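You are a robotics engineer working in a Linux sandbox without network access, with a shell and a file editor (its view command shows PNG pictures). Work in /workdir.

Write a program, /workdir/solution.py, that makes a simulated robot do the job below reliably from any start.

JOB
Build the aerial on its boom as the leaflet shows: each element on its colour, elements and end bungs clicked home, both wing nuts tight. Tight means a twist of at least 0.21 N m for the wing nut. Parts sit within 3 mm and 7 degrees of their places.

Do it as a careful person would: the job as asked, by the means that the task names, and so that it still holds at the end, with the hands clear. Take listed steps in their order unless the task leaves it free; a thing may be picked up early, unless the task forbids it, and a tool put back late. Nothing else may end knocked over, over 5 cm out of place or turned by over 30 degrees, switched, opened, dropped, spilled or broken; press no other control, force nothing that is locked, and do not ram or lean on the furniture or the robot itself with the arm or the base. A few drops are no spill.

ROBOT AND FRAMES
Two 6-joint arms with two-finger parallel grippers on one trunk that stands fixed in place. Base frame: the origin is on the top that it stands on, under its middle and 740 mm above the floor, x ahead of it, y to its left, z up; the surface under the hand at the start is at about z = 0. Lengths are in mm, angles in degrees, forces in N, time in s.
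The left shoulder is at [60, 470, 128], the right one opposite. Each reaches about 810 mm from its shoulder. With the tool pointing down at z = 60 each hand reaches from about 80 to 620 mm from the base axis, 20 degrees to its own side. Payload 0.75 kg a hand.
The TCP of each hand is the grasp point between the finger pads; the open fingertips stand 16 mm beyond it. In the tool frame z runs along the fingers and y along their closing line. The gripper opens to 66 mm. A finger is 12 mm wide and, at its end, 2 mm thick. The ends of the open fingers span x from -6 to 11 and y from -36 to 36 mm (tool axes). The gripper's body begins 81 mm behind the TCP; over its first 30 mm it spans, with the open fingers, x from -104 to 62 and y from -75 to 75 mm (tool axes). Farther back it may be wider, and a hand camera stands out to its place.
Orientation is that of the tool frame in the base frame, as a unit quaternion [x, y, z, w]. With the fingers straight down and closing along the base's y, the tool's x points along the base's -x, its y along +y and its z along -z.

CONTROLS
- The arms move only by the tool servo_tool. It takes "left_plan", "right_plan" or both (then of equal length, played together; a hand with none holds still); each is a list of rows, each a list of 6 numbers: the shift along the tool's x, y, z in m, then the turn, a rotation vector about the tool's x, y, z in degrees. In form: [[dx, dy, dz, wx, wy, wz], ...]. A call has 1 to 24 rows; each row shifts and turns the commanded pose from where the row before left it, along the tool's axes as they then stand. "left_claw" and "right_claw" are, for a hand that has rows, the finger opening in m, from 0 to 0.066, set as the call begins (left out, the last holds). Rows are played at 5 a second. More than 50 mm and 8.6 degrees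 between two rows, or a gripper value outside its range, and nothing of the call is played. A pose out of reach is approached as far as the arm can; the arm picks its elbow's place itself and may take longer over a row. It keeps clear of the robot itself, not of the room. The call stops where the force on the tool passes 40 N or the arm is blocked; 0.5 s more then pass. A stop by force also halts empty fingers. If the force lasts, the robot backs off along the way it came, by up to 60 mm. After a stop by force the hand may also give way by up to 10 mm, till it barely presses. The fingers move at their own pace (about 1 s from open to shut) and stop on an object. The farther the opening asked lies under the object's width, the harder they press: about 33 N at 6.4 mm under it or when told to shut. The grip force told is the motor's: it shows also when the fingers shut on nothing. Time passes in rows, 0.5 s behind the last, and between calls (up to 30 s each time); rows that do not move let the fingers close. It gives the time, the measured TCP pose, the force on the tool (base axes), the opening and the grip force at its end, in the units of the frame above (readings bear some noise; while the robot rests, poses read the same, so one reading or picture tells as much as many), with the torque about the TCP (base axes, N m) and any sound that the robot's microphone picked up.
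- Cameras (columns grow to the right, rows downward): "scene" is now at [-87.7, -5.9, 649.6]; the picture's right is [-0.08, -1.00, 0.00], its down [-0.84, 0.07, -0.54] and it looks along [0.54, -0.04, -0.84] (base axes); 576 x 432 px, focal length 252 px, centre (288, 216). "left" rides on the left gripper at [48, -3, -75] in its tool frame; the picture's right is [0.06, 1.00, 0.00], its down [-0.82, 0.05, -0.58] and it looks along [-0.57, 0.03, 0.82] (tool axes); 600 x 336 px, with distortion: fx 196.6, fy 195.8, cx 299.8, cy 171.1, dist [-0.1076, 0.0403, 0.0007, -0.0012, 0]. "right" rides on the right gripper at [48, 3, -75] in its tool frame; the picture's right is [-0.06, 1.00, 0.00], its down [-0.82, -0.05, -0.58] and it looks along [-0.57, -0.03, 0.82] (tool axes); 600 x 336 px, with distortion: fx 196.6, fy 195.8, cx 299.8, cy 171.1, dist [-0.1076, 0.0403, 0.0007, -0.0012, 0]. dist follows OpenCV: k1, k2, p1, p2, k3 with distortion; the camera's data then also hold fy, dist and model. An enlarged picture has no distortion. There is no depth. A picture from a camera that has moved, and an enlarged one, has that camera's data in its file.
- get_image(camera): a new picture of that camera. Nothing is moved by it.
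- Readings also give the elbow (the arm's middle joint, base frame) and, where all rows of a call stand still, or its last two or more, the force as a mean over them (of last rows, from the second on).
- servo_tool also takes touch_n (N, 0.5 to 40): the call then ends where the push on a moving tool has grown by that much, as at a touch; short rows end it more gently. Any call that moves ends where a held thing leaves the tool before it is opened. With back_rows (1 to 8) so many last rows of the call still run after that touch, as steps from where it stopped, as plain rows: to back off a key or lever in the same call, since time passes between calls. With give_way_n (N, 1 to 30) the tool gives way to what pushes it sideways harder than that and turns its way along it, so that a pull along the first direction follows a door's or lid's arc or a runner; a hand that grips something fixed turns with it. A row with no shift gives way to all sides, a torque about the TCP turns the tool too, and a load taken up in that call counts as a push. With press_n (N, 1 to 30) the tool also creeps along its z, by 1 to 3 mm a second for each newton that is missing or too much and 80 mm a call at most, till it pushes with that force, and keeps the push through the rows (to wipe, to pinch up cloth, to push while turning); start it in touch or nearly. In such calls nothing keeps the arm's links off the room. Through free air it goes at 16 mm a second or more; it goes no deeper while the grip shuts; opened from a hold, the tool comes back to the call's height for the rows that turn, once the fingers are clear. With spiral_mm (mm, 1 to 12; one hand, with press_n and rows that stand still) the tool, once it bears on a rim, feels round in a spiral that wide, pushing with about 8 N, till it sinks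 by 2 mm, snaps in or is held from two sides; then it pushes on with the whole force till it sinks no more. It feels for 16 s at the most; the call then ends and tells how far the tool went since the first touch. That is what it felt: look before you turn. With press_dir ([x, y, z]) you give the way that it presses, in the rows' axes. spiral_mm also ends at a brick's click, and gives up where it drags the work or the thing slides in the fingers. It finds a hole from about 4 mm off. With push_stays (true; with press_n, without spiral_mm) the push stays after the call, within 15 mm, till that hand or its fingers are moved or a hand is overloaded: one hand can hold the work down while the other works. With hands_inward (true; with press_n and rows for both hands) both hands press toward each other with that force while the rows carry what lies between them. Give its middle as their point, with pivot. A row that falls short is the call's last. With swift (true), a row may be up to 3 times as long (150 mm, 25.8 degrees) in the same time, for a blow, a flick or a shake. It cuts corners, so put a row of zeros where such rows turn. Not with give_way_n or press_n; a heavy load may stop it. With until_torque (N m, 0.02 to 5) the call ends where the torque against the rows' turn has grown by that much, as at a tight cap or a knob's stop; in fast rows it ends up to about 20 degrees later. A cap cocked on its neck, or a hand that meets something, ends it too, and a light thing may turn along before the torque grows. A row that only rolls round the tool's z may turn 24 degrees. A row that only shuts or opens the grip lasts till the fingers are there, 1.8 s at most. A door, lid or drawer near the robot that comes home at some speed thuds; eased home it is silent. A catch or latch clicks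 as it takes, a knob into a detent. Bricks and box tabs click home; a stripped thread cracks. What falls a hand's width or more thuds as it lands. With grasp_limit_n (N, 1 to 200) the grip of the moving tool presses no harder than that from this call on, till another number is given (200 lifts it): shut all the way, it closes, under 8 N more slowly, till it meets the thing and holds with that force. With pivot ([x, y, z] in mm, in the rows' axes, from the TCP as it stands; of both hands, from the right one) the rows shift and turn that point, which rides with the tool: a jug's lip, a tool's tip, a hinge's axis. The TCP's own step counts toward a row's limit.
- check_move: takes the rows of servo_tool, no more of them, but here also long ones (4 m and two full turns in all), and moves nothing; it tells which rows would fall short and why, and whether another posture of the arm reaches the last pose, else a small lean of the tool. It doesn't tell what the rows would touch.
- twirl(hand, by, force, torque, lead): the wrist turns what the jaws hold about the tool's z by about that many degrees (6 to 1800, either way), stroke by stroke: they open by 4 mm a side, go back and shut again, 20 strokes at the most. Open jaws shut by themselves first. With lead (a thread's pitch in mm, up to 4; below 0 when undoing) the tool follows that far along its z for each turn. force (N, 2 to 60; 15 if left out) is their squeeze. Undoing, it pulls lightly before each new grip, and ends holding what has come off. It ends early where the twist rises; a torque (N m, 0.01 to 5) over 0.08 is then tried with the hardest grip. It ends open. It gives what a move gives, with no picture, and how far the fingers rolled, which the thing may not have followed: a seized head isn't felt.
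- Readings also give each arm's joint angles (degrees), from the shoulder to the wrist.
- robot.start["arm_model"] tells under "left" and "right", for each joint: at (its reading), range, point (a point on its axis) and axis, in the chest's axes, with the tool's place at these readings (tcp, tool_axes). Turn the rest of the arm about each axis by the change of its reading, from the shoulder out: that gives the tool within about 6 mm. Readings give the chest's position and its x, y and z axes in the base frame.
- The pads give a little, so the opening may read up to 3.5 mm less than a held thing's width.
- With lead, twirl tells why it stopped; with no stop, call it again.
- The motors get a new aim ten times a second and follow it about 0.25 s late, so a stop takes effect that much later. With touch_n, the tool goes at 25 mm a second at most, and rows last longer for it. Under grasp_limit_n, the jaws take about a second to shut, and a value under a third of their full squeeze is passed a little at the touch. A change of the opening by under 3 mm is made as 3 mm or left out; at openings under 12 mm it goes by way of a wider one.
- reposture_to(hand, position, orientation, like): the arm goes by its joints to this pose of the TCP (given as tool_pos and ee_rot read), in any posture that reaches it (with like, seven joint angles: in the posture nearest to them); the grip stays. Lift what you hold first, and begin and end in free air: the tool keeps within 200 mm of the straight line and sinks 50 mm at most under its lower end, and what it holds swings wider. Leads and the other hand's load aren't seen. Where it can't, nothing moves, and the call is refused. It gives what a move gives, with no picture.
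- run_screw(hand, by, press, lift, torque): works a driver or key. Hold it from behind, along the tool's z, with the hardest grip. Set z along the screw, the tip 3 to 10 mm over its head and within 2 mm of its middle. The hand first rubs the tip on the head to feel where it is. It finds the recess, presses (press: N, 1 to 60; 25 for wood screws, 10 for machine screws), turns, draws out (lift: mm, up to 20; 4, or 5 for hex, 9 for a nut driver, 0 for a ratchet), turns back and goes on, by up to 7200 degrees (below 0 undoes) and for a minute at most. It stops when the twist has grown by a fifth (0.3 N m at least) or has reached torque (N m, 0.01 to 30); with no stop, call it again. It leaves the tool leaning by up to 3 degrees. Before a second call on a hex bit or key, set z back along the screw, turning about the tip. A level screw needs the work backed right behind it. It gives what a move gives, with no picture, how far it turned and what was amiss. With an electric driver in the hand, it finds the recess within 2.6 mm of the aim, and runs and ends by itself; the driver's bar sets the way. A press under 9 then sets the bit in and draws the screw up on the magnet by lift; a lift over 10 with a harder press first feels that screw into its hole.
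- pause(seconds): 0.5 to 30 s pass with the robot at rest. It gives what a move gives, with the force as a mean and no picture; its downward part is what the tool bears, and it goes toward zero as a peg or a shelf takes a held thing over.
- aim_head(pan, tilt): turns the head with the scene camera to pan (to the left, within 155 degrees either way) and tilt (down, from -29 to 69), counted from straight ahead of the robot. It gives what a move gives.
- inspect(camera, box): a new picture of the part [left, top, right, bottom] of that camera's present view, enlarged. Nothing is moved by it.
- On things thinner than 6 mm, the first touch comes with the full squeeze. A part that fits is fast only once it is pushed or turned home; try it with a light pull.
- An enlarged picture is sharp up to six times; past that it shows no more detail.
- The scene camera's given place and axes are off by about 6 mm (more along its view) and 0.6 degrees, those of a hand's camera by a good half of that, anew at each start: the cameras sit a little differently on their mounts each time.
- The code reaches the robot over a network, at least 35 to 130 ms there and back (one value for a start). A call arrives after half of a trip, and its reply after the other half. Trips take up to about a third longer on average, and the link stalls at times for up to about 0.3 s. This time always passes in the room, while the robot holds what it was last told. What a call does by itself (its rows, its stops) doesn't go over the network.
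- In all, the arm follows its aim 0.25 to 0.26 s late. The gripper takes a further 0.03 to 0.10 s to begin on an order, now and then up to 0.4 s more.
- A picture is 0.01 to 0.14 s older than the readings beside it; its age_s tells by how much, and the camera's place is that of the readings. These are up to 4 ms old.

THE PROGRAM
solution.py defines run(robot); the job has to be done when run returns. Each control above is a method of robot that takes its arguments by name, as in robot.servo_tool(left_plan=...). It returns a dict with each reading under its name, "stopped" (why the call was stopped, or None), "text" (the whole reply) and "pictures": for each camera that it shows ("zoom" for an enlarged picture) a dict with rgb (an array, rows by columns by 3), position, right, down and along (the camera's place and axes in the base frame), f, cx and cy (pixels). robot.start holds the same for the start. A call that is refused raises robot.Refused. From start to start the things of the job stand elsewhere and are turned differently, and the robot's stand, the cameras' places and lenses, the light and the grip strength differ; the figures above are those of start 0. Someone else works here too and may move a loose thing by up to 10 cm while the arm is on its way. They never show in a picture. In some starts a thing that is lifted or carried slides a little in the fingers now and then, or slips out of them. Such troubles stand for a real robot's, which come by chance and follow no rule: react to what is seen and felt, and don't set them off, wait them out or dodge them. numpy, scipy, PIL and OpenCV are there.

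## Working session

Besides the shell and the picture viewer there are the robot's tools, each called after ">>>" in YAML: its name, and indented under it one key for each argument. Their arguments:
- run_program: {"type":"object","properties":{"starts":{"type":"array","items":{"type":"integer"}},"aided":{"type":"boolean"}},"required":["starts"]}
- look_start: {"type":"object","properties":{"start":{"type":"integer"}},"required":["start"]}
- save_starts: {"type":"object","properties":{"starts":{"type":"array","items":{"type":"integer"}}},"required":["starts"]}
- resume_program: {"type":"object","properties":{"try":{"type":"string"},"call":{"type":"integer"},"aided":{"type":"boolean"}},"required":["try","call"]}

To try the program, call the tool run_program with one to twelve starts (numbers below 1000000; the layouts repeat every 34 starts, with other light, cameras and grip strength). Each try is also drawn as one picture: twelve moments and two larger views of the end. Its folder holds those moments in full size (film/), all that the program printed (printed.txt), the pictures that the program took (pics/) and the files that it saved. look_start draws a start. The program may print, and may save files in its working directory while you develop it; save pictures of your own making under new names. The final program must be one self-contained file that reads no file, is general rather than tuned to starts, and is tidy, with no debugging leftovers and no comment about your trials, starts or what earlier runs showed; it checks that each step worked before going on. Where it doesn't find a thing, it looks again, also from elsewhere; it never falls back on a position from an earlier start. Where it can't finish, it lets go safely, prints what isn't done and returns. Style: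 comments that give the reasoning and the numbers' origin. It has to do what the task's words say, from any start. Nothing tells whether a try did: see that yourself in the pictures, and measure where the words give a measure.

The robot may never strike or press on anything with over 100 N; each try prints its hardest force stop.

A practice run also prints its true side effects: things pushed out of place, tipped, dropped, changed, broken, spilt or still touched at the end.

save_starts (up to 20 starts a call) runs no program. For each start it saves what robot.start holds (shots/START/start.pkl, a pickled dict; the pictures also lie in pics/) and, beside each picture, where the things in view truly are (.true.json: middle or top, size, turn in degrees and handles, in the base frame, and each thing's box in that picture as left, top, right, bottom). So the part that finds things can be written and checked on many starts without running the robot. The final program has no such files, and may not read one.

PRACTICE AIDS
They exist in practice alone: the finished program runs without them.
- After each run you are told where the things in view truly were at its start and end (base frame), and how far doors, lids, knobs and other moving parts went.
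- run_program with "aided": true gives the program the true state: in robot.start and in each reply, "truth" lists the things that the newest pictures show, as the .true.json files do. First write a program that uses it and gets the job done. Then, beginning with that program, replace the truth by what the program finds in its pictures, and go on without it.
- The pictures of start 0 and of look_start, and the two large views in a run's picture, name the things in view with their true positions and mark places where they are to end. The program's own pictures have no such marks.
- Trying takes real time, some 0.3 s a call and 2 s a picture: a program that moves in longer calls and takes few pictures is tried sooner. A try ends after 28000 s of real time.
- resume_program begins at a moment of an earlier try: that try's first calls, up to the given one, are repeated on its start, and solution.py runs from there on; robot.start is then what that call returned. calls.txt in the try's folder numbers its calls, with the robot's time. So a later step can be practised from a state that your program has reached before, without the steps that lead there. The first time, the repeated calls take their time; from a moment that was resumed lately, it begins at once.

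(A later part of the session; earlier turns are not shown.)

```bash
cd /workdir && cat src/90_job.py
```

```text
# ---------------------------------------------------------------------------------------------
# The job: look, choose the next move, make it, and look again
# ---------------------------------------------------------------------------------------------

HEAD_AIMS = ((-8, 58), (15, 52), (-30, 52))     # the first takes in all that the arms reach
ELBOW_ROOM = Kind(Shape([(rod((0, 0, 0), (0, 0, 30), 60), "")]), spacing=8.0)


class Builder(Screwer):

    # --- finding things ---

    def find_bench(self):
        for arm in self.arms:
            self.park(arm)
        leaflet = self.things["leaflet"]
        for aim in HEAD_AIMS:
            self.head.aim(*aim)
            views = [self.head.picture_of(patch) for patch in PATCHES]
            self.boom.pose = self.cradle.pose = find_boom(self.head, views, self.stand)
            leaflet.pose = find_leaflet(self.head, leaflet)
            if self.boom.pose is not None and leaflet.pose is not None:
                break
        else:
            raise Trouble("the boom and the leaflet are not to be found")
        self.seek(self.head, views)
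        for arm in self.arms:
            self.calibrate(arm)
        self.calibrated = True
        if self.missing():
            self.look_round()

    def missing(self):
        return [part for part in self.parts if part.pose is None]

    def seek(self, camera, views):
        search(camera, views, self.missing(), self.things.values())

    def behind_others(self, view, *but):
        view = copy.copy(view)
        view.blockers = [(ROBOT_FEET, np.eye(4), 0.0)] + [
            (thing.shape, thing.pose, 2.0) for thing in self.things.values()
            if thing not in but and thing.pose is not None]
        return view

    def check_boom(self, may_right=True):
        """A mishap can slide the boom farther than a hand looks for it, or lift one of its ends on
        to a post, 12 mm up and 14 to the side. Where it lies, over 0.5 of its edges are borne out.
        For a small slide the hands' own measure is the better one."""
        mounted = [part for part in self.parts if part.seat is not None]
        view = self.head.picture_of(carry(self.boom.pose, box(560, 130, (0, 90))))
        view, aerial = self.behind_others(view, self.boom, *mounted), self.aerial(mounted)
        spread = local_spread(self.boom.pose, (2, .7, .7, .1, .1, .1))
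        fit = best(refine([view], aerial, guess, guess, spread, (3, 2))
                   for guess in (self.boom.pose @ shift(x) for x in range(-30, 31, 3)))
        way = (inv(self.boom.pose) @ fit.pose)[0, 3]
        debug_view(view, [(aerial, fit.pose)], 'slide %.2f' % fit.support); print('  slide', round(fit.support, 2), gap(self.boom.pose, fit.pose), round((inv(self.cradle.pose) @ self.boom.pose)[0, 3], 1)) #DBG
        if fit.support < 0.5 and may_right:
            guesses = [self.boom.pose @ shift(end, 0, BOOM_AXIS) @ turn(y=np.degrees(6 / end))
                       @ turn(z=1.8 * side) @ turn(x=roll) @ shift(-end, 0, -BOOM_AXIS)
                       for end in (216, -216) for side in SIDES for roll in (0, 9, -9)]
            lifted = locate([view], aerial, guesses, 20, (4, 3, 3, 3, .5, .5), keep=6, restarts=0)
            debug_view(view, [(aerial, lifted.pose)], 'lifted %.2f' % lifted.support); print('  lifted', round(lifted.support, 2), carry(inv(self.boom.pose) @ lifted.pose, np.array([(-216, 0, 37.5), (216, 0, 37.5)])).round(1).tolist(), gap(self.boom.pose, lifted.pose)[3:]) #DBG
            if lifted.support > max(SEEN, fit.support + 0.1):
                self.right_boom(lifted.pose)
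                return self.check_boom(may_right=False)
        if fit.support > SEEN and abs(way) > 3:
            self.slide_boom(way)

    def support_on_stud(self, part):
        """How well the scene camera bears out that a part is on its stud."""
        place = self.boom.pose @ part.home.seats[0]
        around = box(*zip(part.shape.low - 15, part.shape.high + 15))
        view = self.head.picture_of(carry(place, around))
        fit = locate([self.behind_others(view, part)], part.shape, [place], 6, (3, 3, 3, 1, 1, 2))
        debug_view(view, [(part.shape, fit.pose)], 'on stud %.2f' % fit.support); print('  on stud', part.name, round(fit.support, 2), gap(place, fit.pose)) #DBG
        return fit.support

    def is_gone(self, part, views):
        """A part on the table is known by its colour, one on a stud by its edges."""
        if part.seat is not None:
            return part in self.on_top(part.home.tip) and self.support_on_stud(part) < CHANCE
        share = painted_share([self.behind_others(view, part) for view in views], part, part.pose)
        return share is not None and share < 0.3

    def survey(self):
        """Anything loose may have been moved meanwhile: what is gone is searched for."""
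        for arm in self.arms:
            self.park(arm)
        self.check_boom()
        views = [self.head.picture_of(patch) for patch in PATCHES]
        for view in views:
            view.masks = paint_masks(view)
        lost = set(self.missing())
        for part in self.parts:
            if part in lost:                    # a hand may have failed to see it on its stud
                seat = part.home.seats[0]
                if (part.on_stud and "nut" not in part.name and part is self.undone()[0]
                        and part.last_seen is not None and part.last_seen[2] > BOOM_AXIS
                        and self.support_on_stud(part) > 0.55):
                    part.pose, part.seat, part.fallen = self.boom.pose @ seat, seat, False
            elif self.is_gone(part, views):
                print('  gone', part.name) #DBG
                part.lose()
        self.seek(self.head, views)
        if set(self.missing()) - lost:
            self.look_round()

    def look_round(self):
        """The hands look where the scene camera can't: behind the boom and the robot's feet."""
        behind = self.boom.pose[0, 3] - 10
        for x, y, yaw in ((behind, 110, 0), (260, 470, 180), (behind, 400, 0), (130, 130, 0)):
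            for arm in self.arms[::-1]:
                tool = shift(x, y * arm.sign, 200) @ turn(z=yaw) @ DOWN
                tool = next((tool @ turn(z=roll) for roll in (0, 20, -20)
                             if leeway(arm.joints_for(tool @ turn(z=roll))) > 0), None)
                if not self.missing() or tool is None:
                    continue
                self.call_on(arm)
                path = self.way_to(arm, tool)
                if path is not None:
                    arm.run_path(path, opening=66)
                    view = arm.picture([110, 0, 490, 213])
                    self.hide_behind(view, arm, *self.things.values())
                    self.seek(arm, [view])

    def look_closely(self, part):
        """The scene camera may be wrong by some mm, or about the way a small part lies."""
        height = max(110, carry(part.pose, part.shape.corners)[:, 2].max() + 45)
        tools = [shift(*part.middle[:2], height) @ turn(z=yaw) @ DOWN @ turn(y=lean)
                 for lean in (0, 25) for yaw in range(0, 360, 45)]
        for arm, tool in sorted(itertools.product(self.arms, tools),
                                key=lambda pair: -min(leeway(pair[0].joints_for(pair[1])), 10)):
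            if self.way_to(arm, tool) is not None:
                self.call_on(arm)
                self.travel(arm, tool, opening=66)
                if not self.spot(arm, part, 18):
                    part.lose(mirage=True)
                return

    def find(self, part):
        """Looks again, then from elsewhere, and at last also where it seemed to be in vain."""
        self.survey()
        if part.pose is None:
            self.look_round()
        if part.pose is None:
            part.mirages = []
            self.survey()
        if part.pose is not None and part.fallen:
            self.look_closely(part)
        if part.pose is None:
            raise Trouble("the %s is not to be found" % part.name)

    # --- choosing a move ---

    def built(self, parts):
        """Stand-ins for these parts as they will be once they are mounted."""
        ghosts = [Thing(part.name, part.kind) for part in parts if part.seat is None]
        for ghost in ghosts:
            ghost.seat = self.things[ghost.name].home.seats[0]
            ghost.pose = self.boom.pose @ ghost.seat
        return ghosts

    def trapped(self, part):
        """Whether the parts that come before this one would keep the hands from it."""
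        ghosts = self.built(self.parts[:self.parts.index(part)])
        if Obstacles(ghosts).tree.query(part.middle)[0] > part.shape.radius + 120:
            return False
        fixed = [thing for thing in self.things.values()
                 if thing.seat is not None or not thing.home]
        route = Route(self.arms, part, Obstacles(fixed + ghosts), 6)
        return not any(route.liftable(*taking) for taking in route.takings(part.pose, 6))

    def move_of(self, part, making_way_for=None, without=()):
        """The next move of a part toward its seat, or aside if it is making way for another."""
        things = [thing for thing in self.things.values()
                  if thing is not part and thing not in without]
        later, among = None, things
        if making_way_for is not None:
            ghosts = self.built(self.parts[:self.parts.index(part)])
            among = [thing for thing in things if thing.seat is not None or not thing.home]
            later = Obstacles(things + ghosts + self.elbow_room(making_way_for))
        for margin in (5, 2, 0.5):
            move = Route(self.arms, part, Obstacles(things), margin, later).next_move(
                self.boom.pose @ part.home.seats[0],
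                lambda arm, grip: self.seat_for(arm, part, grip, among, spare=2) is not None)
            if move is not None:
                return move
        return None

    @staticmethod
    def elbow_room(part):
        """A stand-in for the space that a hand needs round a part."""
        room = Thing("room", ELBOW_ROOM)
        room.pose = shift(*part.middle[:2])
        return [room]

    def next_move(self, part, making_way_for=None, waiting=()):
        """Gives a part and its move: this part, or else the loose one that is in its way."""
        move = self.move_of(part, making_way_for)
        if move is not None:
            return part, move
        places = np.array([part.middle,
                           carry(self.boom.pose @ part.home.seats[0], part.shape.middle)])
        others = [other for other in self.parts if other.seat is None and other.pose is not None
                  and other is not part]
        room = {other: other.shape.distance(carry(inv(other.pose), places)).min()
                for other in others}
        others = sorted((other for other in others if room[other] < part.shape.radius + 150),
                        key=room.get)
        for count, other in enumerate(others):
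            if other not in waiting and self.move_of(part, making_way_for, others[:count + 1]):
                return self.next_move(other, part, (*waiting, part))
        raise Trouble("no hand can get at the %s" % part.name)

    def choose(self, part):
        """Parts that would be trapped are put aside first, while they can still be reached."""
        for other in self.parts[self.parts.index(part) + 1:]:
            if other.pose is not None and other.seat is None and self.trapped(other):
                try:
                    return self.next_move(other, other)
                except Trouble:
                    pass                    # there may be room for it when more is mounted
        try:
            return self.next_move(part)
        except Trouble:
            for other in self.parts:
                other.tries.clear()
            self.look_closely(part)
            raise

    # --- making it ---

    def recover(self):
        """Draws the hands back from whatever they were at, and puts down what they hold."""
        ease(*self.arms)
        for arm in self.arms:
            arm.note(self.robot.pause(seconds=0.5))
            arm.relieve()
            if arm.held is not None and arm.empty:
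                arm.held.pose = arm.pose @ arm.grip
                arm.held.lose()
                arm.held = None
            if arm.held is not None:
                self.lift_off(arm)
            elif arm.pose[2, 3] < 130:
                arm.open_to(arm.opening + 8)
                arm.draw_back(30)
        for arm in self.arms:
            part = arm.held
            if part is not None:
                self.check_grip(arm)
                part.pose = arm.pose @ arm.grip
                place = Route(self.arms, part, self.obstacles(), 2).place_for_held(arm)
                if place is None:
                    raise Trouble("there is no room to put the %s down" % part.name)
                self.put_down(arm, place)

    def undone(self):
        return [part for part in self.parts if not part.done]

    def advance(self, part):
        """Makes the next move toward fitting a part, unless an earlier one has come off."""
        if not self.calibrated:
            self.find_bench()
        if part.seat is None:
            self.find(part)
            if part is not self.undone()[0] or part.seat is not None:
                return
            self.centre_boom()
            moved, move = self.choose(part)
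            print('MOVE', self.robot.n, moved.name, move.arm.side, [h is move.hold for h in moved.kind.holds].index(True), move.hold.use, moved.middle.round(), 'mount' if move.put is None else move.put[:2, 3].round()) #DBG
            self.take(move, moved)
            if move.drag:
                return self.drag(move.arm, move.drag)
            self.lift(move.arm)
            if move.put is not None:
                return self.put_down(move.arm, move.put)
            self.mount(move.arm)
        if "nut" in part.name:
            self.tighten(part)
        part.done = True

    def build(self):
        """Each part may take 30 moves, and 9 of them may go wrong. A ValueError is a pose that
        has no solution."""
        moves, troubles, upset = collections.Counter(), collections.Counter(), False
        while self.undone():
            part = self.undone()[0]
            moves[part] += 1
            if moves[part] > 30 or troubles[part] > 9:
                raise Trouble("the %s can't be fitted" % part.name)
            if troubles[part] > DEBUG_TROUBLES: raise Trouble('debug limit') #DBG
            try:
                if upset:
                    self.recover()
                upset = False
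                save_state(self, self.robot) #DBG
                self.advance(part)
            except (Trouble, self.robot.Refused, ValueError) as trouble:
                print("Trying again:", trouble)
                if not isinstance(trouble, Trouble): __import__('traceback').print_exc(file=__import__('sys').stdout) #DBG
                troubles[part] += 1
                upset = True

    def finish(self):
        """Leaves the hands empty and clear."""
        for step in (self.recover, *(functools.partial(self.park, arm) for arm in self.arms)):
            try:
                step()
            except (Trouble, self.robot.Refused, ValueError) as trouble:
                print("While clearing away:", trouble)


def run(robot):
    robot = Spy(robot) #DBG
    builder = load_state(robot, RESUME) if RESUME else Builder(robot) #DBG
    #REAL builder = Builder(robot)
    try:
        builder.build()
    except Trouble as trouble:
        print("Stopped:", trouble)
    builder.finish()
    save_state(builder, robot) #DBG
    left = [part.name for part in builder.undone()]
    print("Not done: " + ", ".join(left) if left else "The aerial is built.")
```

```bash
cd /workdir && cat src/30_parts.py src/10_frames.py
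```

```text
# ---------------------------------------------------------------------------------------------
# The parts, measured from close pictures. Each has its origin under its hole (or its middle),
# z up and x along the boom, as it sits when the aerial is built.
# ---------------------------------------------------------------------------------------------

SIDES = (1, -1)
UP = (0, 0, 1)
ELEMENT_LENGTHS = {"red": 176, "yellow": 164, "green": 152, "blue": 140, "white": 128}

# The boom's origin is on the table under its middle; x points to the white band.
BOOM_END, BOOM_TOP, BOOM_AXIS = 240.0, 45.0, 37.5
BANDS = {colour: -1.0 + 47.25 * k for k, colour in enumerate(ELEMENT_LENGTHS)}
LONG_STUD, SHORT_STUD = (-69.4, 83.0), (-183.2, 60.0)         # x, and the height of the tip


def element_shape(colour):
    half = ELEMENT_LENGTHS[colour] / 2
    solids = [(box(18, 22, (13.5, 24), 1.0), colour), (box(18, 22, (9, 13.5), 0.3), colour),
              (rod((0, 8 - half, 18.6), (0, half - 8, 18.6), 3), "rod")]
    for s in SIDES:
        leg = [(s * 11, 0), (s * 11, 9), (s * 8, 9), (s * 8, 2), (s * 9.5, 0)]
        solids += [(plate(leg, 0, (-9, 9)), colour),
                   (rod((0, s * (half - 8), 18.6), (0, s * half, 18.6), 3.2), colour)]
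    return Shape(solids, [(ring((0, 0, 9), UP, 3.1), (0, 0, -1))])


def nut_shape():
    wing = np.array([(6, 2.45), (12, 5), (16.5, 13.1), (14.5, 18.1), (9.4, 17.6), (4.8, 9)])
    solids = [(rod((0, 0, 0), (0, 0, 9.1), 6.8, 24), "steel")]
    solids += [(plate(wing * (s, 1), 1, (-1.7, 1.7)), "steel") for s in SIDES]
    return Shape(solids, [(ring((0, 0, 0), UP, 3.9), (0, 0, -1)), (ring((0, 0, 9.1), UP, 2.9), UP)])


def bung_shape():
    """Unlike the others, this has its origin under its head, with the spigot along z."""
    spigot = np.vstack([box(9.7, 9.7, (14, 22.2)), box(7.8, 7.8, (24.1, 24.2))[1::2]])
    return Shape([(box(17, 17, (0, 14), 1.5), "black"), (spigot, "black")])


def drilled_shape(width, height, paint):
    return Shape([(box(width, width, (0, height)), paint)], [(ring((0, 0, height), UP, 3.3), UP)])


def dipole_shape():
    solids = [(box(44, 44, (9, 13), 0.3), "black")]
    bend = np.radians(np.linspace(0, 180, 7))
    for s in SIDES:
        rib = [(s * 14, 13), (s * 16.6, 13), (s * 16.6, 18.1), (s * 14.8, 18.1)]
        solids += [(plate(rib, axis, (-12.1, 12.1)), "black") for axis in (0, 1)]
        solids += [(box(44, (s * 8.1, s * 11.1), (0, 9)), "black"),
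                   (rod((s * 14.1, -97.5, 10), (s * 14.1, 97.5, 10), 3), "rod")]
        arc = np.c_[14.1 * np.cos(bend), s * (97.5 + 14.1 * np.sin(bend)), np.full(7, 10.0)]
        solids += [(rod(a, b, 3, 12), "rod") for a, b in zip(arc, arc[1:])]
    return Shape(solids, [(ring((0, 0, 13), UP, 3.4), UP)])


def reflector_shape():
    solids = [(box((-18, 50), 22, (9, 13.5)), "black"),
              (box((36.5, 46.5), 22, (13.5, 84), 1.0), "black")]
    solids += [(box((-18, 50), (s * 8, s * 11), (0, 9)), "black") for s in SIDES]
    for z in (22, 50, 78):
        solids.append((rod((41.5, -118, z), (41.5, 118, z), 3), "rod"))
        solids += [(rod((41.5, s * 118, z), (41.5, s * 125, z), 3.2), "black") for s in SIDES]
    return Shape(solids, [(ring((0, 0, 13.5), UP, 3.3), UP)])


def stud_solid(x, tip):
    """Both are 5 mm thick. The long one ends in a dome, the short one in a chamfer."""
    dome = [(2.5, 2.5), (1.6, 2.3), (0.8, 1.8), (0.2, 1.0), (0, 0)]
    end = dome if (x, tip) == LONG_STUD else [(0.9, 2.5), (0, 1.6)]
    return np.vstack([ring((x, 0, tip - back), UP, radius)
                      for back, radius in [(tip - BOOM_TOP, 2.5)] + end]), "steel"


def boom_shape():
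    solids = [(box(2 * BOOM_END, 15, (30, BOOM_TOP), 0.4), "steel"),
              stud_solid(*LONG_STUD), stud_solid(*SHORT_STUD)]
    for colour, x in BANDS.items():
        peg = np.vstack([rod((x, 0, BOOM_TOP), (x, 0, 47), 2.1), ring((x, 0, 49), UP, 1.3)])
        solids += [(box((x - 11.7, x + 11.7), 15.2, (29.9, 45.1)), colour), (peg, "steel")]
    mouth = 5.4 * np.array([(-1, -1), (1, -1), (1, 1), (-1, 1)]) + (0, BOOM_AXIS)
    return Shape(solids, [(plate(mouth, 0, (s * BOOM_END,)), (s, 0, 0)) for s in SIDES])


def cradle_shape():
    solids = [(box(450, 23.5, (0, 9.5), 1.0), "wood")]
    for s in SIDES:
        solids.append((box((s * 208, s * 224), 60, (0, 30), 1.0), "wood"))
        solids += [(box((s * 208, s * 224), (k * 9, k * 18), (30, 42)), "wood") for k in SIDES]
    return Shape(solids)


def finger_solids(opening):
    """In the tool's frame: wedges whose tips, 10 mm wide, stand 16.5 mm beyond the TCP."""
    def section(side, z, xs, ys):
        return [(x, side * (opening / 2 + y), z) for x in xs for y in ys]
    return [(section(s, 16.5, (-2.6, 7.3), (0.1, 2)) + section(s, -53.4, (-27, 21), (6.9, 33.8)),
             "black") for s in SIDES]


@functools.cache
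def hand_shape(opening):
    """The whole gripper, for keeping clear. All but the fingers has 4 mm added, as a small error
    of tilt counts for more back there."""
    root = [(-34, -58), (-27, -42), (29, -42), (36, -58), (26, -81), (-26, -81)]
    housing = [(-36, -108), (-83, -84), (-104, -94), (-110, -122), (-72, -146), (-36, -139)]
    camera = [(34, -80), (55, -68), (69, -84), (55, -103), (34, -98)]
    body = [plate(root, 1, (s * (opening / 2 + 3), s * (opening / 2 + 36))) for s in SIDES]
    body += [box((-40, 37), 158, (-132, -77)), plate(housing, 1, (-28, 28)),
             plate(camera, 1, (-20, 20)), box((-44, 58), 90, (-240, -128))]
    return Shape(finger_solids(opening) + [(points, "black") for points in body])


def leaflet_shape():
    """A folded card that stands on the table, its front toward -x."""
    return Shape([(plate([(-96, 0), (96, 0), (0, 265)], 1, (-210, 210)), "white")])


# A hold is the tool's pose in the part's frame, and the width that the fingers close on.
# `use` is "mount" for the hold that fits the part, "move" for one that turns it over or hands
# it on, "free" for one that only gets it out of a tight place, and "drag" for one that does so
# along the table, being unsafe for lifting.
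Hold = collections.namedtuple("Hold", "tool width use")
FINGERTIPS = (2.3, 0, 16.5)         # the middle between their ends, in the tool's frame
X, Y, Z = np.eye(3)


def holds(tips, closing, approach, width, use="move", leans=()):
    """Both ways round of a hold whose fingertips end at `tips`. Leant about the closing line,
    it also reaches parts that lie far out or under something."""
    approach = approach / np.linalg.norm(approach)
    for across, lean in itertools.product((closing, -closing), (0, *leans)):
        tool = shift(*tips)
        tool[:3, :3] = np.column_stack([np.cross(across, approach), across, approach])
        tool = tool @ turn(*lean * Y * (across @ closing)) @ inv(shift(*FINGERTIPS))
        yield Hold(tool, width, "free" if lean and use != "drag" else use)


class Kind:
    """What parts of one sort share. `folds` is how many turns about z look alike, and `rests`
    are the turns that put each stable face down; the hands lay it on the first `lays` of these."""

    def __init__(self, shape, folds=1, rests=(turn(),), hold_lists=(), spacing=3.0, roll=0.0,
                 lays=2):
        self.shape, self.cloud, self.roll = shape, shape.cloud(spacing), roll
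        main = Shape([(shape.solids[0], "")])
        self.core = main.middle + 0.7 * (main.cloud(4.0) - main.middle)
        self.alike = [turn(z=360 * k / folds) for k in range(folds)]
        self.holds = list(itertools.chain(*hold_lists))
        self.rests = [self.on_table(rest) for rest in rests]
        self.lays = self.rests[:lays]

    def on_table(self, pose):
        """The pose, turned like this one, that lies on the table, its middle over the origin."""
        pose = shift(*-carry(pose, self.shape.middle)) @ pose
        return raised(pose, -carry(pose, self.shape.corners)[:, 2].min())

    def nearest(self, pose, like):
        """Of the poses that look the same as this one, the nearest to `like`."""
        return min((pose @ way for way in self.alike), key=lambda other: apart(other, like)[1])


# A part is turned over by a slanted hold: taken with the hand leaning 45 degrees one way, it is
# put down with the hand leaning 45 degrees the other. Fingertips end 2 mm or more off the table.
LEANS = (18, -18, 32, -32)


def element_kind(colour):
    hold_lists = [holds((0, 0, 12), X, -Z, 18, "mount", LEANS),
                  holds((2.5, 0, 2), Y, -X - Z, 22), holds((-5, 0, 5.5), Y, -X, 22, leans=(18, 32)),
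                  holds((-2, 0, 8), Y, Z - X, 22)]
    for along in (34, -34, 52, -52):
        hold_lists += [holds((-6, along, 18.6), Z, -X, 6, "free", (20, -20)),
                       holds((0, along, 11), X, -Z, 6, "free")]
    return Kind(element_shape(colour), 2, [turn(), turn(y=-90), turn(x=180)], hold_lists)


def nut_kind():
    """Pinched from tip to tip a wing nut rocks and shoots out, so that is only for dragging it.
    It is mounted by its boss, and turned over by one wing, whose edges are parallel, 8.2 mm apart
    and 29 degrees off its axis. A finger also fits between the wings, to take the boss's ends."""
    steep = (20, -20, 35, -35, 48, -48)
    hold_lists = [holds((0, 0, 2.5), Y, -Z, 13.6, "mount", LEANS),
                  holds((0, 0.5, 4.8), Z, -Y, 9.6, "free", (15, -15)),
                  holds((0, -3.5, 10.5), X, -Y, 33, "drag", steep)]
    for side in SIDES:
        across, _, along = turn(y=29 * side)[:3, :3].T
        middle = 3.95 * side * across
        hold_lists += [holds(middle + 14.5 * along - 1.5 * Y, across, -Y - 1.15 * along, 8.2),
                       holds(middle + 17.5 * along - 3.5 * Y, across, -Y, 8.2, leans=(18, 32))]
        for lean in steep:      # if it has rolled, the fingers' lowest corner goes to the low tip
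            level, up, ahead = (turn(z=17 * side) @ turn(x=lean))[:3, :3].T
            corner = carry(turn(z=17 * side), (0, -6, 12.5))
            hold_lists.append(holds(corner - 5 * np.sign(lean) * ahead, level, -up, 32.5, "drag"))
    # On its side it mostly rolls, by 17 degrees either way, till a wing touches the table. It can
    # also stand on the lower edge of one wing.
    rests = [turn()] + [turn(x=90) @ turn(z=roll) for roll in (17, -17, 0)]
    return Kind(nut_shape(), 2, rests + [turn(x=119.5), turn(y=44)], hold_lists, roll=12, lays=3)


def bung_kind():
    return Kind(bung_shape(), 4, [turn(), turn(x=90)],
                [holds((0, -5, 7), X, -Y, 17, "mount", LEANS), holds((0, -2, 5.5), X, -Y - Z, 17),
                 holds((0, 0, 3.5), X, -Z, 17, leans=LEANS)])


def drilled_kind(width, height, paint):
    """These lie on a side only after a fall."""
    return Kind(drilled_shape(width, height, paint), 4, [turn(), turn(x=90)],
                [holds((0, 0, 6), X, -Z, width, "mount", LEANS),
                 holds((0, 0, height / 3), X, -Y - Z, width),
                 holds((0, 0, height / 2), X, -Y, width, leans=LEANS)])


def dipole_kind():
    return Kind(dipole_shape(), 2, hold_lists=[holds((0, 0, 4), Y, -Z, 44, "mount", (9, -9)),
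                                               holds((0, 0, 5), X, -Z, 44, "free", LEANS)])


def reflector_kind():
    """It is mounted by its upright. If it falls on its back, it is righted by its foot."""
    return Kind(reflector_shape(), 1, [turn(), turn(y=87.5)],
                [holds((41.5, 0, 62), X, -Z, 10, "mount", LEANS),
                 holds((12, 0, 6), Y, X - Z, 22, "free", (8, -8))])


# Where a part belongs: the poses in the boom's frame that will do, the height of the tip of the
# peg or stud that it goes over, and the height in the part at which the hole for that begins.
Home = collections.namedtuple("Home", "seats tip roof", defaults=(None, None))


class Thing:
    def __init__(self, name, kind, home=None):
        self.name, self.kind, self.shape, self.home = name, kind, kind.shape, home
        self.on_stud = home is not None and home.tip in (LONG_STUD[1], SHORT_STUD[1])
        self.pose = None                # in the base frame; None while it is not found
        self.seat = None                # its pose in the boom's frame, once it is mounted
        self.done = False               # mounted, and tight if it is a nut
        self.last_seen = None           # where its middle was before it was lost
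        self.fallen = False             # whether it may lie propped on something since then
        self.mirages = []               # places where it seemed to be, but a hand didn't see it
        self.tries = collections.Counter()      # of each grip, since it was last in a hand

    @property
    def middle(self):
        return carry(self.pose, self.shape.middle)

    @property
    def rests(self):
        if not self.fallen:
            return self.kind.rests
        return [self.kind.on_table(turn(x, y) @ rest) for rest in self.kind.rests
                for x, y in ((0, 0), (17, 0), (-17, 0), (10, 22), (-10, 22), (10, -22), (-10, -22))]

    def spread(self, pose):
        """How far it may be from a rough pose on the table; a round part can roll too."""
        axis = np.r_[0, 0, 0, pose[:3, 2]]
        deviations = (12, 12, 20, 8, 8, 6) if self.fallen else (6, 6, 2, 1.5, 1.5, 6)
        return np.diag(np.square(deviations)) + self.kind.roll ** 2 * np.outer(axis, axis)

    def lose(self, mirage=False):
        """Only the long parts can catch on the boom if they fall."""
        self.fallen |= (self.shape.radius > 40
                        and carry(self.pose, self.shape.corners)[:, 2].min() > 15)
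        self.last_seen, self.pose, self.seat, self.done = self.middle, None, None, False
        self.mirages += [self.last_seen] * mirage


def all_things():
    """The parts in the leaflet's order, then what stays where it is."""
    def part(name, kind, seat, *peg):
        return Thing(name, kind, Home([seat @ way for way in kind.alike], *peg))

    def on_stud(name, kind, stud, z, roof):
        return part(name, kind, shift(stud[0], 0, z), stud[1], roof)

    bung, nut = bung_kind(), nut_kind()
    things = [part(name, bung, shift(side * (BOOM_END + 14), 0, BOOM_AXIS) @ turn(y=-90 * side))
              for name, side in zip(("first bung", "second bung"), SIDES)]
    things += [part(colour + " element", element_kind(colour), shift(x, 0, 36), 49, 9)
               for colour, x in BANDS.items()]
    things += [on_stud("dipole", dipole_kind(), LONG_STUD, 36, 9),
               on_stud("block", drilled_kind(26, 16.7, "brass"), LONG_STUD, 49, 0),
               on_stud("cover", drilled_kind(41, 21.8, "orange"), LONG_STUD, 49, 19),
               on_stud("reflector", reflector_kind(), SHORT_STUD, 36, 9)]
    # A nut slides 6.5 mm down its stud before the thread takes; its wings may stand any way.
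    things += [Thing(name, nut, Home([shift(x, 0, tip - 6.5) @ turn(z=yaw)
                                      for yaw in range(0, 360, 45)], tip, 0))
               for name, (x, tip) in (("first nut", LONG_STUD), ("second nut", SHORT_STUD))]
    things += [Thing("boom", Kind(boom_shape())), Thing("cradle", Kind(cradle_shape())),
               Thing("leaflet", Kind(leaflet_shape(), spacing=8.0))]
    return {thing.name: thing for thing in things}

# ---------------------------------------------------------------------------------------------
# Frames: 4 x 4 matrices, in mm and degrees
# ---------------------------------------------------------------------------------------------

def shift(x=0.0, y=0.0, z=0.0):
    frame = np.eye(4)
    frame[:3, 3] = x, y, z
    return frame


def turn(x=0.0, y=0.0, z=0.0):
    """The frame turned by the rotation vector (x, y, z)."""
    frame = np.eye(4)
    frame[:3, :3] = cv2.Rodrigues(np.radians([x, y, z], dtype=float))[0]
    return frame


def inv(frame):
    back = np.eye(4)
    back[:3, :3] = frame[:3, :3].T
    back[:3, 3] = -frame[:3, :3].T @ frame[:3, 3]
    return back


def carry(frame, points):
    return np.asarray(points, float) @ frame[:3, :3].T + frame[:3, 3]


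def gap(frame, goal):
    """Shift and rotation vector, in base axes, that take one frame to another."""
    rotation = Rotation.from_matrix(goal[:3, :3] @ frame[:3, :3].T)
    return np.r_[goal[:3, 3] - frame[:3, 3], rotation.as_rotvec(degrees=True)]


def nudge(frame, step):
    """The frame moved by a gap: turned about its own origin, then shifted."""
    moved = turn(*step[3:]) @ frame
    moved[:3, 3] = frame[:3, 3] + step[:3]
    return moved


def apart(frame, goal):
    """Distance and angle between two frames."""
    step = gap(frame, goal)
    return np.linalg.norm(step[:3]), np.linalg.norm(step[3:])


def raised(frame, height):
    return shift(z=height) @ frame


DOWN = turn(y=180)                  # fingers straight down, closing along the base's y
```

```bash
cd /workdir && cat src/80_fit.py
```

```text
# ---------------------------------------------------------------------------------------------
# Fitting the parts to the boom, which lies loose in its cradle and slides along it at 1 N
# ---------------------------------------------------------------------------------------------

# Places tried for a hole that has 0.8 mm of play on its stud, in three rounds.
PECKS = [[0 * Z, *ring(0 * Z, UP, 1.2, 6)], [0 * Z, *ring(0 * Z, UP, 1.6, 8)],
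         ring(0 * Z, UP, 2.6, 12)]
PUSHES = (4, 10, 15, 20, 24, 27, 30)        # N; push fits go home at 5 to about 25
# Heights tried for a bung, in three rounds. The hand tends to ride up as it pushes sideways.
BUNG_AIMS = (-0.4, -1.1, 0.3)


class Fitter(Bench):

    def slide_boom(self, way):
        self.boom.pose = self.boom.pose @ shift(x=way)
        for part in self.parts:
            if part.seat is not None:
                part.pose = self.boom.pose @ part.seat

    def way_to_middle(self, most):
        """The shift, of `most` mm at most, toward the middle of the boom's play. The cradle's
        posts are in the way of the reflector's foot from -7 mm on, of the white element from 11."""
        slid = (inv(self.cradle.pose) @ self.boom.pose)[0, 3]
        return np.clip(2 - slid, -most, most) * self.boom.pose[:3, 0]

    def aerial(self, parts):
        return joined([(self.boom.shape, np.eye(4))] + [(part.shape, part.seat) for part in parts])

    def see_boom(self, arm, point, reach=8, needed=True):
        """The boom's pose as this hand sees it round a point of it, true to 0.3 mm there.

        The mounted parts hide much of it, so they help to find it; but as some of them have
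        play, the last fit is of the boom alone."""
        guess = self.boom.pose
        view = arm.picture_of(carry(guess, point + box(70 + 2 * reach, 50, (-20, 10))))
        near = [part for part in self.parts
                if part.seat is not None and abs(part.seat[0, 3] - point[0]) < 120]

        def fit_from(shape, start, deviations, reaches):
            lever = leverage(guess[:3, :3] @ (shape.middle - point))
            spread = lever @ local_spread(guess, deviations) @ lever.T
            return refine([view], shape, start, start, spread, reaches)

        self.hide_behind(view, arm, self.boom, *near)
        aerial = self.aerial(near)
        fit = best(fit_from(aerial, guess @ shift(x, y), (3, 3, 1, .5, .4, .5), (12, 6, 3))
                   for x in range(-reach, reach + 1, 2) for y in (-1.5, 1.5))
        print('  aerial', round(fit.support, 2), carry(inv(guess) @ fit.pose, point) - point, gap(guess, fit.pose)[3:]) #DBG
        if fit.support < CHANCE:
            if needed:
                raise Trouble("the boom can't be made out")
            return guess
        view.blockers += [(part.shape, fit.pose @ part.seat, 0.5) for part in near]
        fit = fit_from(self.boom.shape, fit.pose, (.7, .7, .5, .3, .3, .3), (4, 3))
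        debug_view(view, [(self.boom.shape, fit.pose)], 'boom %.2f' % fit.support); print('  boom', round(fit.support, 2), carry(inv(guess) @ fit.pose, point) - point, gap(guess, fit.pose)[3:]) #DBG
        if fit.support < CHANCE and not needed:
            return guess
        self.slide_boom((carry(inv(guess) @ fit.pose, point) - point)[0])
        return fit.pose

    def see_stud(self, arm, tip, rough):
        """The boom's pose as the tip of a stud alone gives it, true to 0.2 mm: the holes round it
        have play. Its height stays as calibrated, since that is what the camera tells worst."""
        stud = Shape([stud_solid(tip[0], tip[2])])
        guess = shift(*(carry(rough, tip) - carry(self.boom.pose, tip))[:2]) @ self.boom.pose
        view = arm.picture_of(carry(guess, tip + box(24, 24, (-10, 0))))
        self.hide_behind(view, arm, self.boom)
        fit = locate([view], stud, [guess], 8, (2, 2, .01, .01, .01, .01), keep=3, restarts=0)
        debug_view(view, [(stud, fit.pose)], 'stud %.2f' % fit.support); print('  stud', round(fit.support, 2), gap(guess, fit.pose)[:3]) #DBG
        if fit.support < CHANCE:
            raise Trouble("the stud can't be made out")
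        self.slide_boom((inv(self.boom.pose) @ fit.pose)[0, 3])
        return fit.pose

    def see_seated(self, arm, part, place):
        view = arm.picture_of(carry(place, box(80, 80, (-5, 25))))
        self.hide_behind(view, arm, part)
        fit = locate([view], part.shape, [place], 8, (3, 3, 3, 2, 2, 4))
        debug_view(view, [(part.shape, fit.pose)], 'seat %.2f' % fit.support); print('  seat', part.name, round(fit.support, 2), gap(place, fit.pose)) #DBG
        return fit

    def stations(self, part, seat, grip):
        """The tool's poses on the last of the way to a seat. A peg or stud is sighted from 32 mm
        to one side, where the part does not hide it and the camera looks nearly straight down.
        A bung leaves the boom's mouth in sight from as far back."""
        tool = self.boom.pose @ seat @ inv(grip)
        if part.home.tip is None:
            inward = self.boom.pose[:3, :3] @ seat[:3, 2]
            return [shift(*-32 * inward) @ tool, tool]
        over = raised(tool, part.home.tip + 9 - seat[2, 3])
        return [shift(*tool[:3, :2] @ (-32, 8) * (1, 1, 0)) @ over, over, tool]

    def seat_for(self, arm, part, grip, things, spare=0):
        """The seat that this arm reaches most easily with this grip among `things`, or None.
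        A plan keeps some mm and degrees to `spare`, as no part is gripped just as planned."""
        things = [thing for thing in things if thing not in (part, self.boom, self.cradle)]
        tall = Obstacles(things, above=62)      # the fingers work over all that is lower
        loose = Obstacles([thing for thing in things if thing.seat is None])
        width = abs(carry(grip, part.shape.solids[0])[:, 1]).max() * 2
        easiest, most = None, 1 + spare
        for seat in part.home.seats:
            tools = self.stations(part, seat, grip)
            ease = min(leeway(arm.joints_for(np.array(tools))).min(), 30)
            if ease > most and tools[0][2, 2] < -0.85 and all(
                    tall.arm_clear(arm, tool, width + 10, 2 + spare)
                    and loose.clear(part.shape, tool @ grip, 4 + spare) for tool in tools):
                easiest, most = seat, ease
        if easiest is not None and part.home.tip is None:
            return easiest if self.bracing_hold(self.other(arm), easiest[0, 3], things) else None
        return easiest

    def sight(self, arm, seat):
        """Carries the held part over its peg or stud; gives the seat's pose in the base frame."""
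        tip = np.array([seat[0, 3], 0, arm.held.home.tip])
        boom = self.see_boom(arm, tip, needed=not arm.held.on_stud)
        if arm.held.on_stud:
            boom = self.see_stud(arm, tip, boom)
        for under in self.on_top(tip[2]):
            # The bare boom bears out up to 0.4 of such a part's edges, the part itself over 0.55.
            if self.see_seated(arm, under, boom @ under.seat).support < 0.46:
                raise Trouble("the %s is no longer on its stud" % under.name)
        arm.move(raised(boom @ seat, tip[2] + 9 - seat[2, 3]) @ inv(arm.grip), 8.0)
        return boom @ seat

    def approach(self, arm):
        """Brings the held part to the first station of a seat, and gives that seat. If the part
        has swung in the fingers on the way, the seat and the station are chosen anew."""
        part = arm.held
        for _ in range(3):
            seat = self.seat_for(arm, part, arm.grip, self.things.values())
            if seat is None:
                break
            station = self.stations(part, seat, arm.grip)[0]
            distance, angle = apart(arm.pose, station)
            if distance < 45 and angle < 25:
                arm.move(station, 8.0)
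            else:
                self.travel(arm, station)
            if not self.check_grip(arm):
                break
            if apart(station, self.stations(part, seat, arm.grip)[0])[1] < 6:
                return seat
        raise Trouble("the %s can't be mounted as it is held" % part.name)

    @staticmethod
    def short_of(arm, place):
        """How far the held part still has to go down."""
        return (arm.pose @ arm.grip)[2, 3] - place[2, 3]

    def clip_on(self, arm, seat, _):
        """An element's legs meet the boom 9 mm over its seat and its peg 4 mm over it. If it
        stays that high, more force would only drive it up between the fingers."""
        if carry(seat @ inv(arm.grip), FINGERTIPS)[2] < BOOM_TOP + 1:
            raise Trouble("the %s sits too deep in the fingers" % arm.held.name)
        place = self.sight(arm, seat)
        tool = place @ inv(arm.grip)
        arm.move(raised(tool, 12), 4.0)
        arm.settle(raised(tool, 12), 0.5, 1.2)
        arm.move(tool, 2.0)
        for force in PUSHES:
            high = self.short_of(arm, place) > (7 if force < 20 else 3.5)
            if arm.clicked or arm.reply["stopped"] or force > 4 and high:
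                break
            arm.push(tool, -force * Z)
            print('  push', force, gap(tool, arm.pose), arm.force, arm.clicked) #DBG
        ease(arm)
        arm.relieve()
        return arm.clicked

    def peck(self, arm, place, entry, offsets):
        """Lowers the held part from just over its stud's tip, which it meets `entry` above its
        place, till it has gone 4 mm past that. Gives the place at which it did, or None."""
        for tried in (shift(*offset) @ place for offset in offsets):
            tool = tried @ inv(arm.grip)
            arm.move(raised(tool, entry + 3), 4.0)
            arm.settle(raised(tool, entry + 3), 0.45, 1.2)
            arm.move(raised(tool, entry - 7), 2.0)
            print('  peck', (tried - place)[:2, 3], gap(tool, arm.pose), 'past entry', round(entry - gap(tool, arm.pose)[2], 1), arm.force) #DBG
            if self.short_of(arm, place) > entry - 4 and arm.force[2] < 10:
                arm.push(raised(tool, entry - 7), -3 * Z)       # only the joints may have stuck
                ease(arm)
                print('   push', gap(tool, arm.pose), arm.force) #DBG
            if self.short_of(arm, place) < entry - 4:
                return tried
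            arm.relieve()
        return None

    def slip_on(self, arm, seat, attempt):
        """Lowers a part over a stud, and presses it down with 4 N."""
        entry = arm.held.home.tip - arm.held.home.roof - seat[2, 3]
        place = self.peck(arm, self.sight(arm, seat), entry, PECKS[attempt])
        grip = arm.grip
        if place is None or not self.check_grip(arm):
            return False
        # The hand also sinks where the part has only slid or tipped in the fingers.
        if apart(grip, arm.grip)[0] > 3 or grip[:3, 2] @ arm.grip[:3, 2] < np.cos(np.radians(10)):
            return False
        if arm.held.name == "reflector":        # it draws the boom along by the stud
            way = self.way_to_middle(20)
            arm.move(shift(*way) @ arm.pose, 2.0)
            self.slide_boom(way @ self.boom.pose[:3, 0])
            place = shift(*way) @ place
            print('  centred', way, gap(place @ inv(grip), arm.pose), arm.force) #DBG
        # From here the stud guides the part, so the hand goes straight down from where it is.
        tool = place @ inv(grip)
        while self.short_of(arm, place) > 4 and arm.force[2] < 15:
            arm.move(raised(tool, max(0, self.short_of(arm, place) - 14)), 3.0)
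            print('  down', gap(tool, arm.pose), arm.force) #DBG
        arm.relieve()
        arm.push(tool, -4 * Z)
        print('  push', gap(tool, arm.pose), arm.force) #DBG
        down = self.short_of(arm, place) < 3
        ease(arm)
        return down

    def boom_hold(self, arm, places, things, margin, height=33):
        """A hold on the boom from above, at one of these places along it, or None."""
        obstacles = Obstacles([thing for thing in things if thing not in (self.boom, self.cradle)])
        choice = [hold for x in places
                  for hold in holds((x, 0, height), Y, -Z, 15, leans=(15, -15))]
        for hold in sorted(choice, key=lambda hold: hold.use == "free"):
            tool = self.boom.pose @ hold.tool
            if leeway(arm.joints_for(tool)) > 8 and obstacles.can_take(arm, tool, hold, margin):
                return hold
        return None

    def bracing_hold(self, arm, busy, things):
        """One that is well away from the other hand's work at x = `busy`."""
        places = -np.sign(busy) * np.array([120, 150, 95, 30, 0, 180, -30])
        return self.boom_hold(arm, places, things, 6)

    def hold_boom(self, arm, hold):
        self.travel(arm, self.boom.pose @ hold.tool @ shift(z=-30), opening=15 + PLAY)
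        # A bare stretch of the boom tells nothing of its slide, so none is searched for.
        tool = self.see_boom(arm, carry(hold.tool, FINGERTIPS) + 12 * Z, 0) @ hold.tool
        arm.move(tool, 8.0)
        arm.settle(tool, 0.5, 1.5)
        arm.open_to(0)
        if not 10 < arm.opening < 18:
            raise Trouble("the %s hand missed the boom" % arm.side)

    def release_boom(self, arm, taken_at):
        self.slide_boom(gap(taken_at, arm.pose)[:3] @ self.boom.pose[:3, 0])
        arm.open_to(15 + PLAY)
        arm.draw_back(LOOK_BACK)

    def hand_for_boom(self, places, **options):
        """An arm, called on, and its hold at one of these places; None twice if there is none."""
        for margin, arm in itertools.product((6, 3), self.arms):
            hold = self.boom_hold(arm, places, self.things.values(), margin, **options)
            if hold is not None:
                self.call_on(arm)
                return arm, hold
        return None, None

    def centre_boom(self):
        """Slides the boom back if it has come within 3 mm of either end of its play. It is taken
        midway between the parts, which may be on by now."""
        if np.linalg.norm(self.way_to_middle(40)) < 6:
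            return
        arm, hold = self.hand_for_boom((117, 70, 23, 164, -28, -110, -150))
        if hold is not None:
            self.hold_boom(arm, hold)
            taken_at = arm.pose
            arm.move(shift(*self.way_to_middle(40)) @ taken_at, 2.0)
            print('  centred', self.way_to_middle(40), gap(taken_at, arm.pose), arm.force) #DBG
            self.release_boom(arm, taken_at)
            self.park(arm)

    def right_boom(self, pose):
        """Puts back a boom that lies like this, with one end on a post of its cradle. Just over the
        posts the fingers close round that end, without gripping it, and sway till it drops."""
        lying = inv(self.boom.pose) @ pose
        end = max((225, -225), key=lambda x: abs(carry(lying, (x, 0, BOOM_AXIS))[1]))
        self.slide_boom(lying[0, 3])
        arm, hold = self.hand_for_boom([end], height=BOOM_TOP + 2)
        if hold is not None:
            tool = self.boom.pose @ hold.tool
            self.travel(arm, tool @ shift(z=-35), opening=60)
            arm.move(tool, 8.0)
            arm.settle(tool, 1.0, 1.2)
            arm.open_to(18)
            for sway in (3, -3, 0):
                arm.move(tool @ shift(y=sway), 1.0)
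                print('  righting', end, sway, arm.opening, gap(tool, arm.pose), arm.force) #DBG
            arm.open_to(40)
            arm.move(tool @ shift(z=-35), 8.0)
            self.park(arm)

    def plug_in(self, arm, seat, attempt):
        """The helper holds the boom against the push. Steps of 3 mm keep the joints moving one
        way, which steers the spigot to 0.6 mm. It is 10 mm long and rubs for the last 9."""
        helper, inward = self.other(arm), self.boom.pose[:3, :3] @ seat[:3, 2]
        end = np.array([np.sign(seat[0, 3]) * BOOM_END, 0, BOOM_AXIS])
        hold = self.bracing_hold(helper, end[0], [thing for thing in self.things.values()
                                                  if thing is not arm.held])
        if hold is None:
            raise Trouble("the %s hand can't get at the boom" % helper.side)
        self.hold_boom(helper, hold)
        arm.note(helper.reply)
        for reach, backs in ((12, (25, 22, 19)), (0, (16, 13, 10.5, 8))):
            tool = raised(self.see_boom(arm, end, reach) @ seat @ inv(arm.grip), BUNG_AIMS[attempt])
            for back in backs:
                arm.move(shift(*-back * inward) @ tool, 4.0)
                print('  in', back, gap(shift(*-back * inward) @ tool, arm.pose)[:3], arm.force) #DBG
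        helper.note(arm.reply)
        brace = helper.pose
        for force in range(4, 32, 3):
            back = gap(arm.pose, tool)[:3] @ inward
            short = back + gap(brace, helper.pose)[:3] @ inward
            # From 28 N on the grips slip, so a spigot that bears on the rim is given up before.
            on_rim = short > 7.5 and -arm.force @ inward > 21
            if arm.clicked or arm.reply["stopped"] or on_rim or short < -3:
                break
            strain({arm: arm.aim_for(shift(*-back * inward) @ tool, force * inward),
                    helper: helper.aim_for(brace, -force * inward - 2 * Z)})
            print('  push', force, gap(tool, arm.pose), gap(brace, helper.pose), arm.force, helper.force, arm.clicked) #DBG
        ease(arm, helper)
        arm.relieve()
        if not arm.clicked:
            arm.move(shift(*-20 * inward) @ arm.pose, 4.0)
        helper.note(arm.reply)
        self.release_boom(helper, brace)
        arm.note(helper.reply)
        return arm.clicked

    def mount(self, arm):
        part = arm.held
        fitting = (self.slip_on if part.on_stud else
                   self.plug_in if part.home.tip is None else self.clip_on)
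        arm.clicked = False
        for attempt in range(len(PECKS)):
            seat = self.approach(arm)
            if fitting(arm, seat, attempt):
                self.let_go(arm, 30)
                return self.check_seat(arm, part, seat)
            self.lift_off(arm)
        raise Trouble("the %s does not go home" % part.name)

    def lift_off(self, arm):
        """Draws the held part straight up off any peg or stud."""
        arm.relieve()
        part, pose = arm.held, inv(self.boom.pose) @ arm.pose @ arm.grip
        if part.home.tip is not None and abs(pose[1, 3]) < 30 and pose[2, 3] < part.home.tip + 5:
            arm.move(raised(arm.pose, part.home.tip + 10 - pose[2, 3]), 4.0)

    def check_seat(self, arm, part, seat):
        """Sees the part and the boom from the same place, so that the arm's errors drop out.

        What has clicked is home, and a wing nut sits askew till it is turned. Any other part is
        either round its stud or, to be beside it, 15 mm away at least. Depth is what the camera
        tells worst, and no part can sit too low, so only a part that sits high is off."""
        part.seat = seat
        self.slide_boom(0)
        point = np.array([np.clip(seat[0, 3], -BOOM_END, BOOM_END), 0, BOOM_TOP])
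        for _ in range(2):
            place = self.see_boom(arm, point, 4, needed=False) @ seat
            if arm.clicked or "nut" in part.name:
                return
            fit = self.see_seated(arm, part, place)
            miss = gap(place, fit.pose)
            if (fit.support > SEEN and np.hypot(*miss[:2]) < 7 and -8 < miss[2] < 3
                    and np.linalg.norm(miss[3:]) < 7):
                return
            arm.draw_back(30)
        part.lose()
        if fit.support > SEEN:
            self.take_back(arm, part, fit.pose)
        raise Trouble("the %s is not in its place" % part.name)

    def take_back(self, arm, part, pose):
        """Takes a part again, in the grip that has just let it go."""
        tool = pose @ inv(arm.grip)
        arm.move(tool, 6.0)
        arm.settle(tool, 0.8, 1.0)
        arm.open_to(0)
        arm.held, part.pose = part, pose
```

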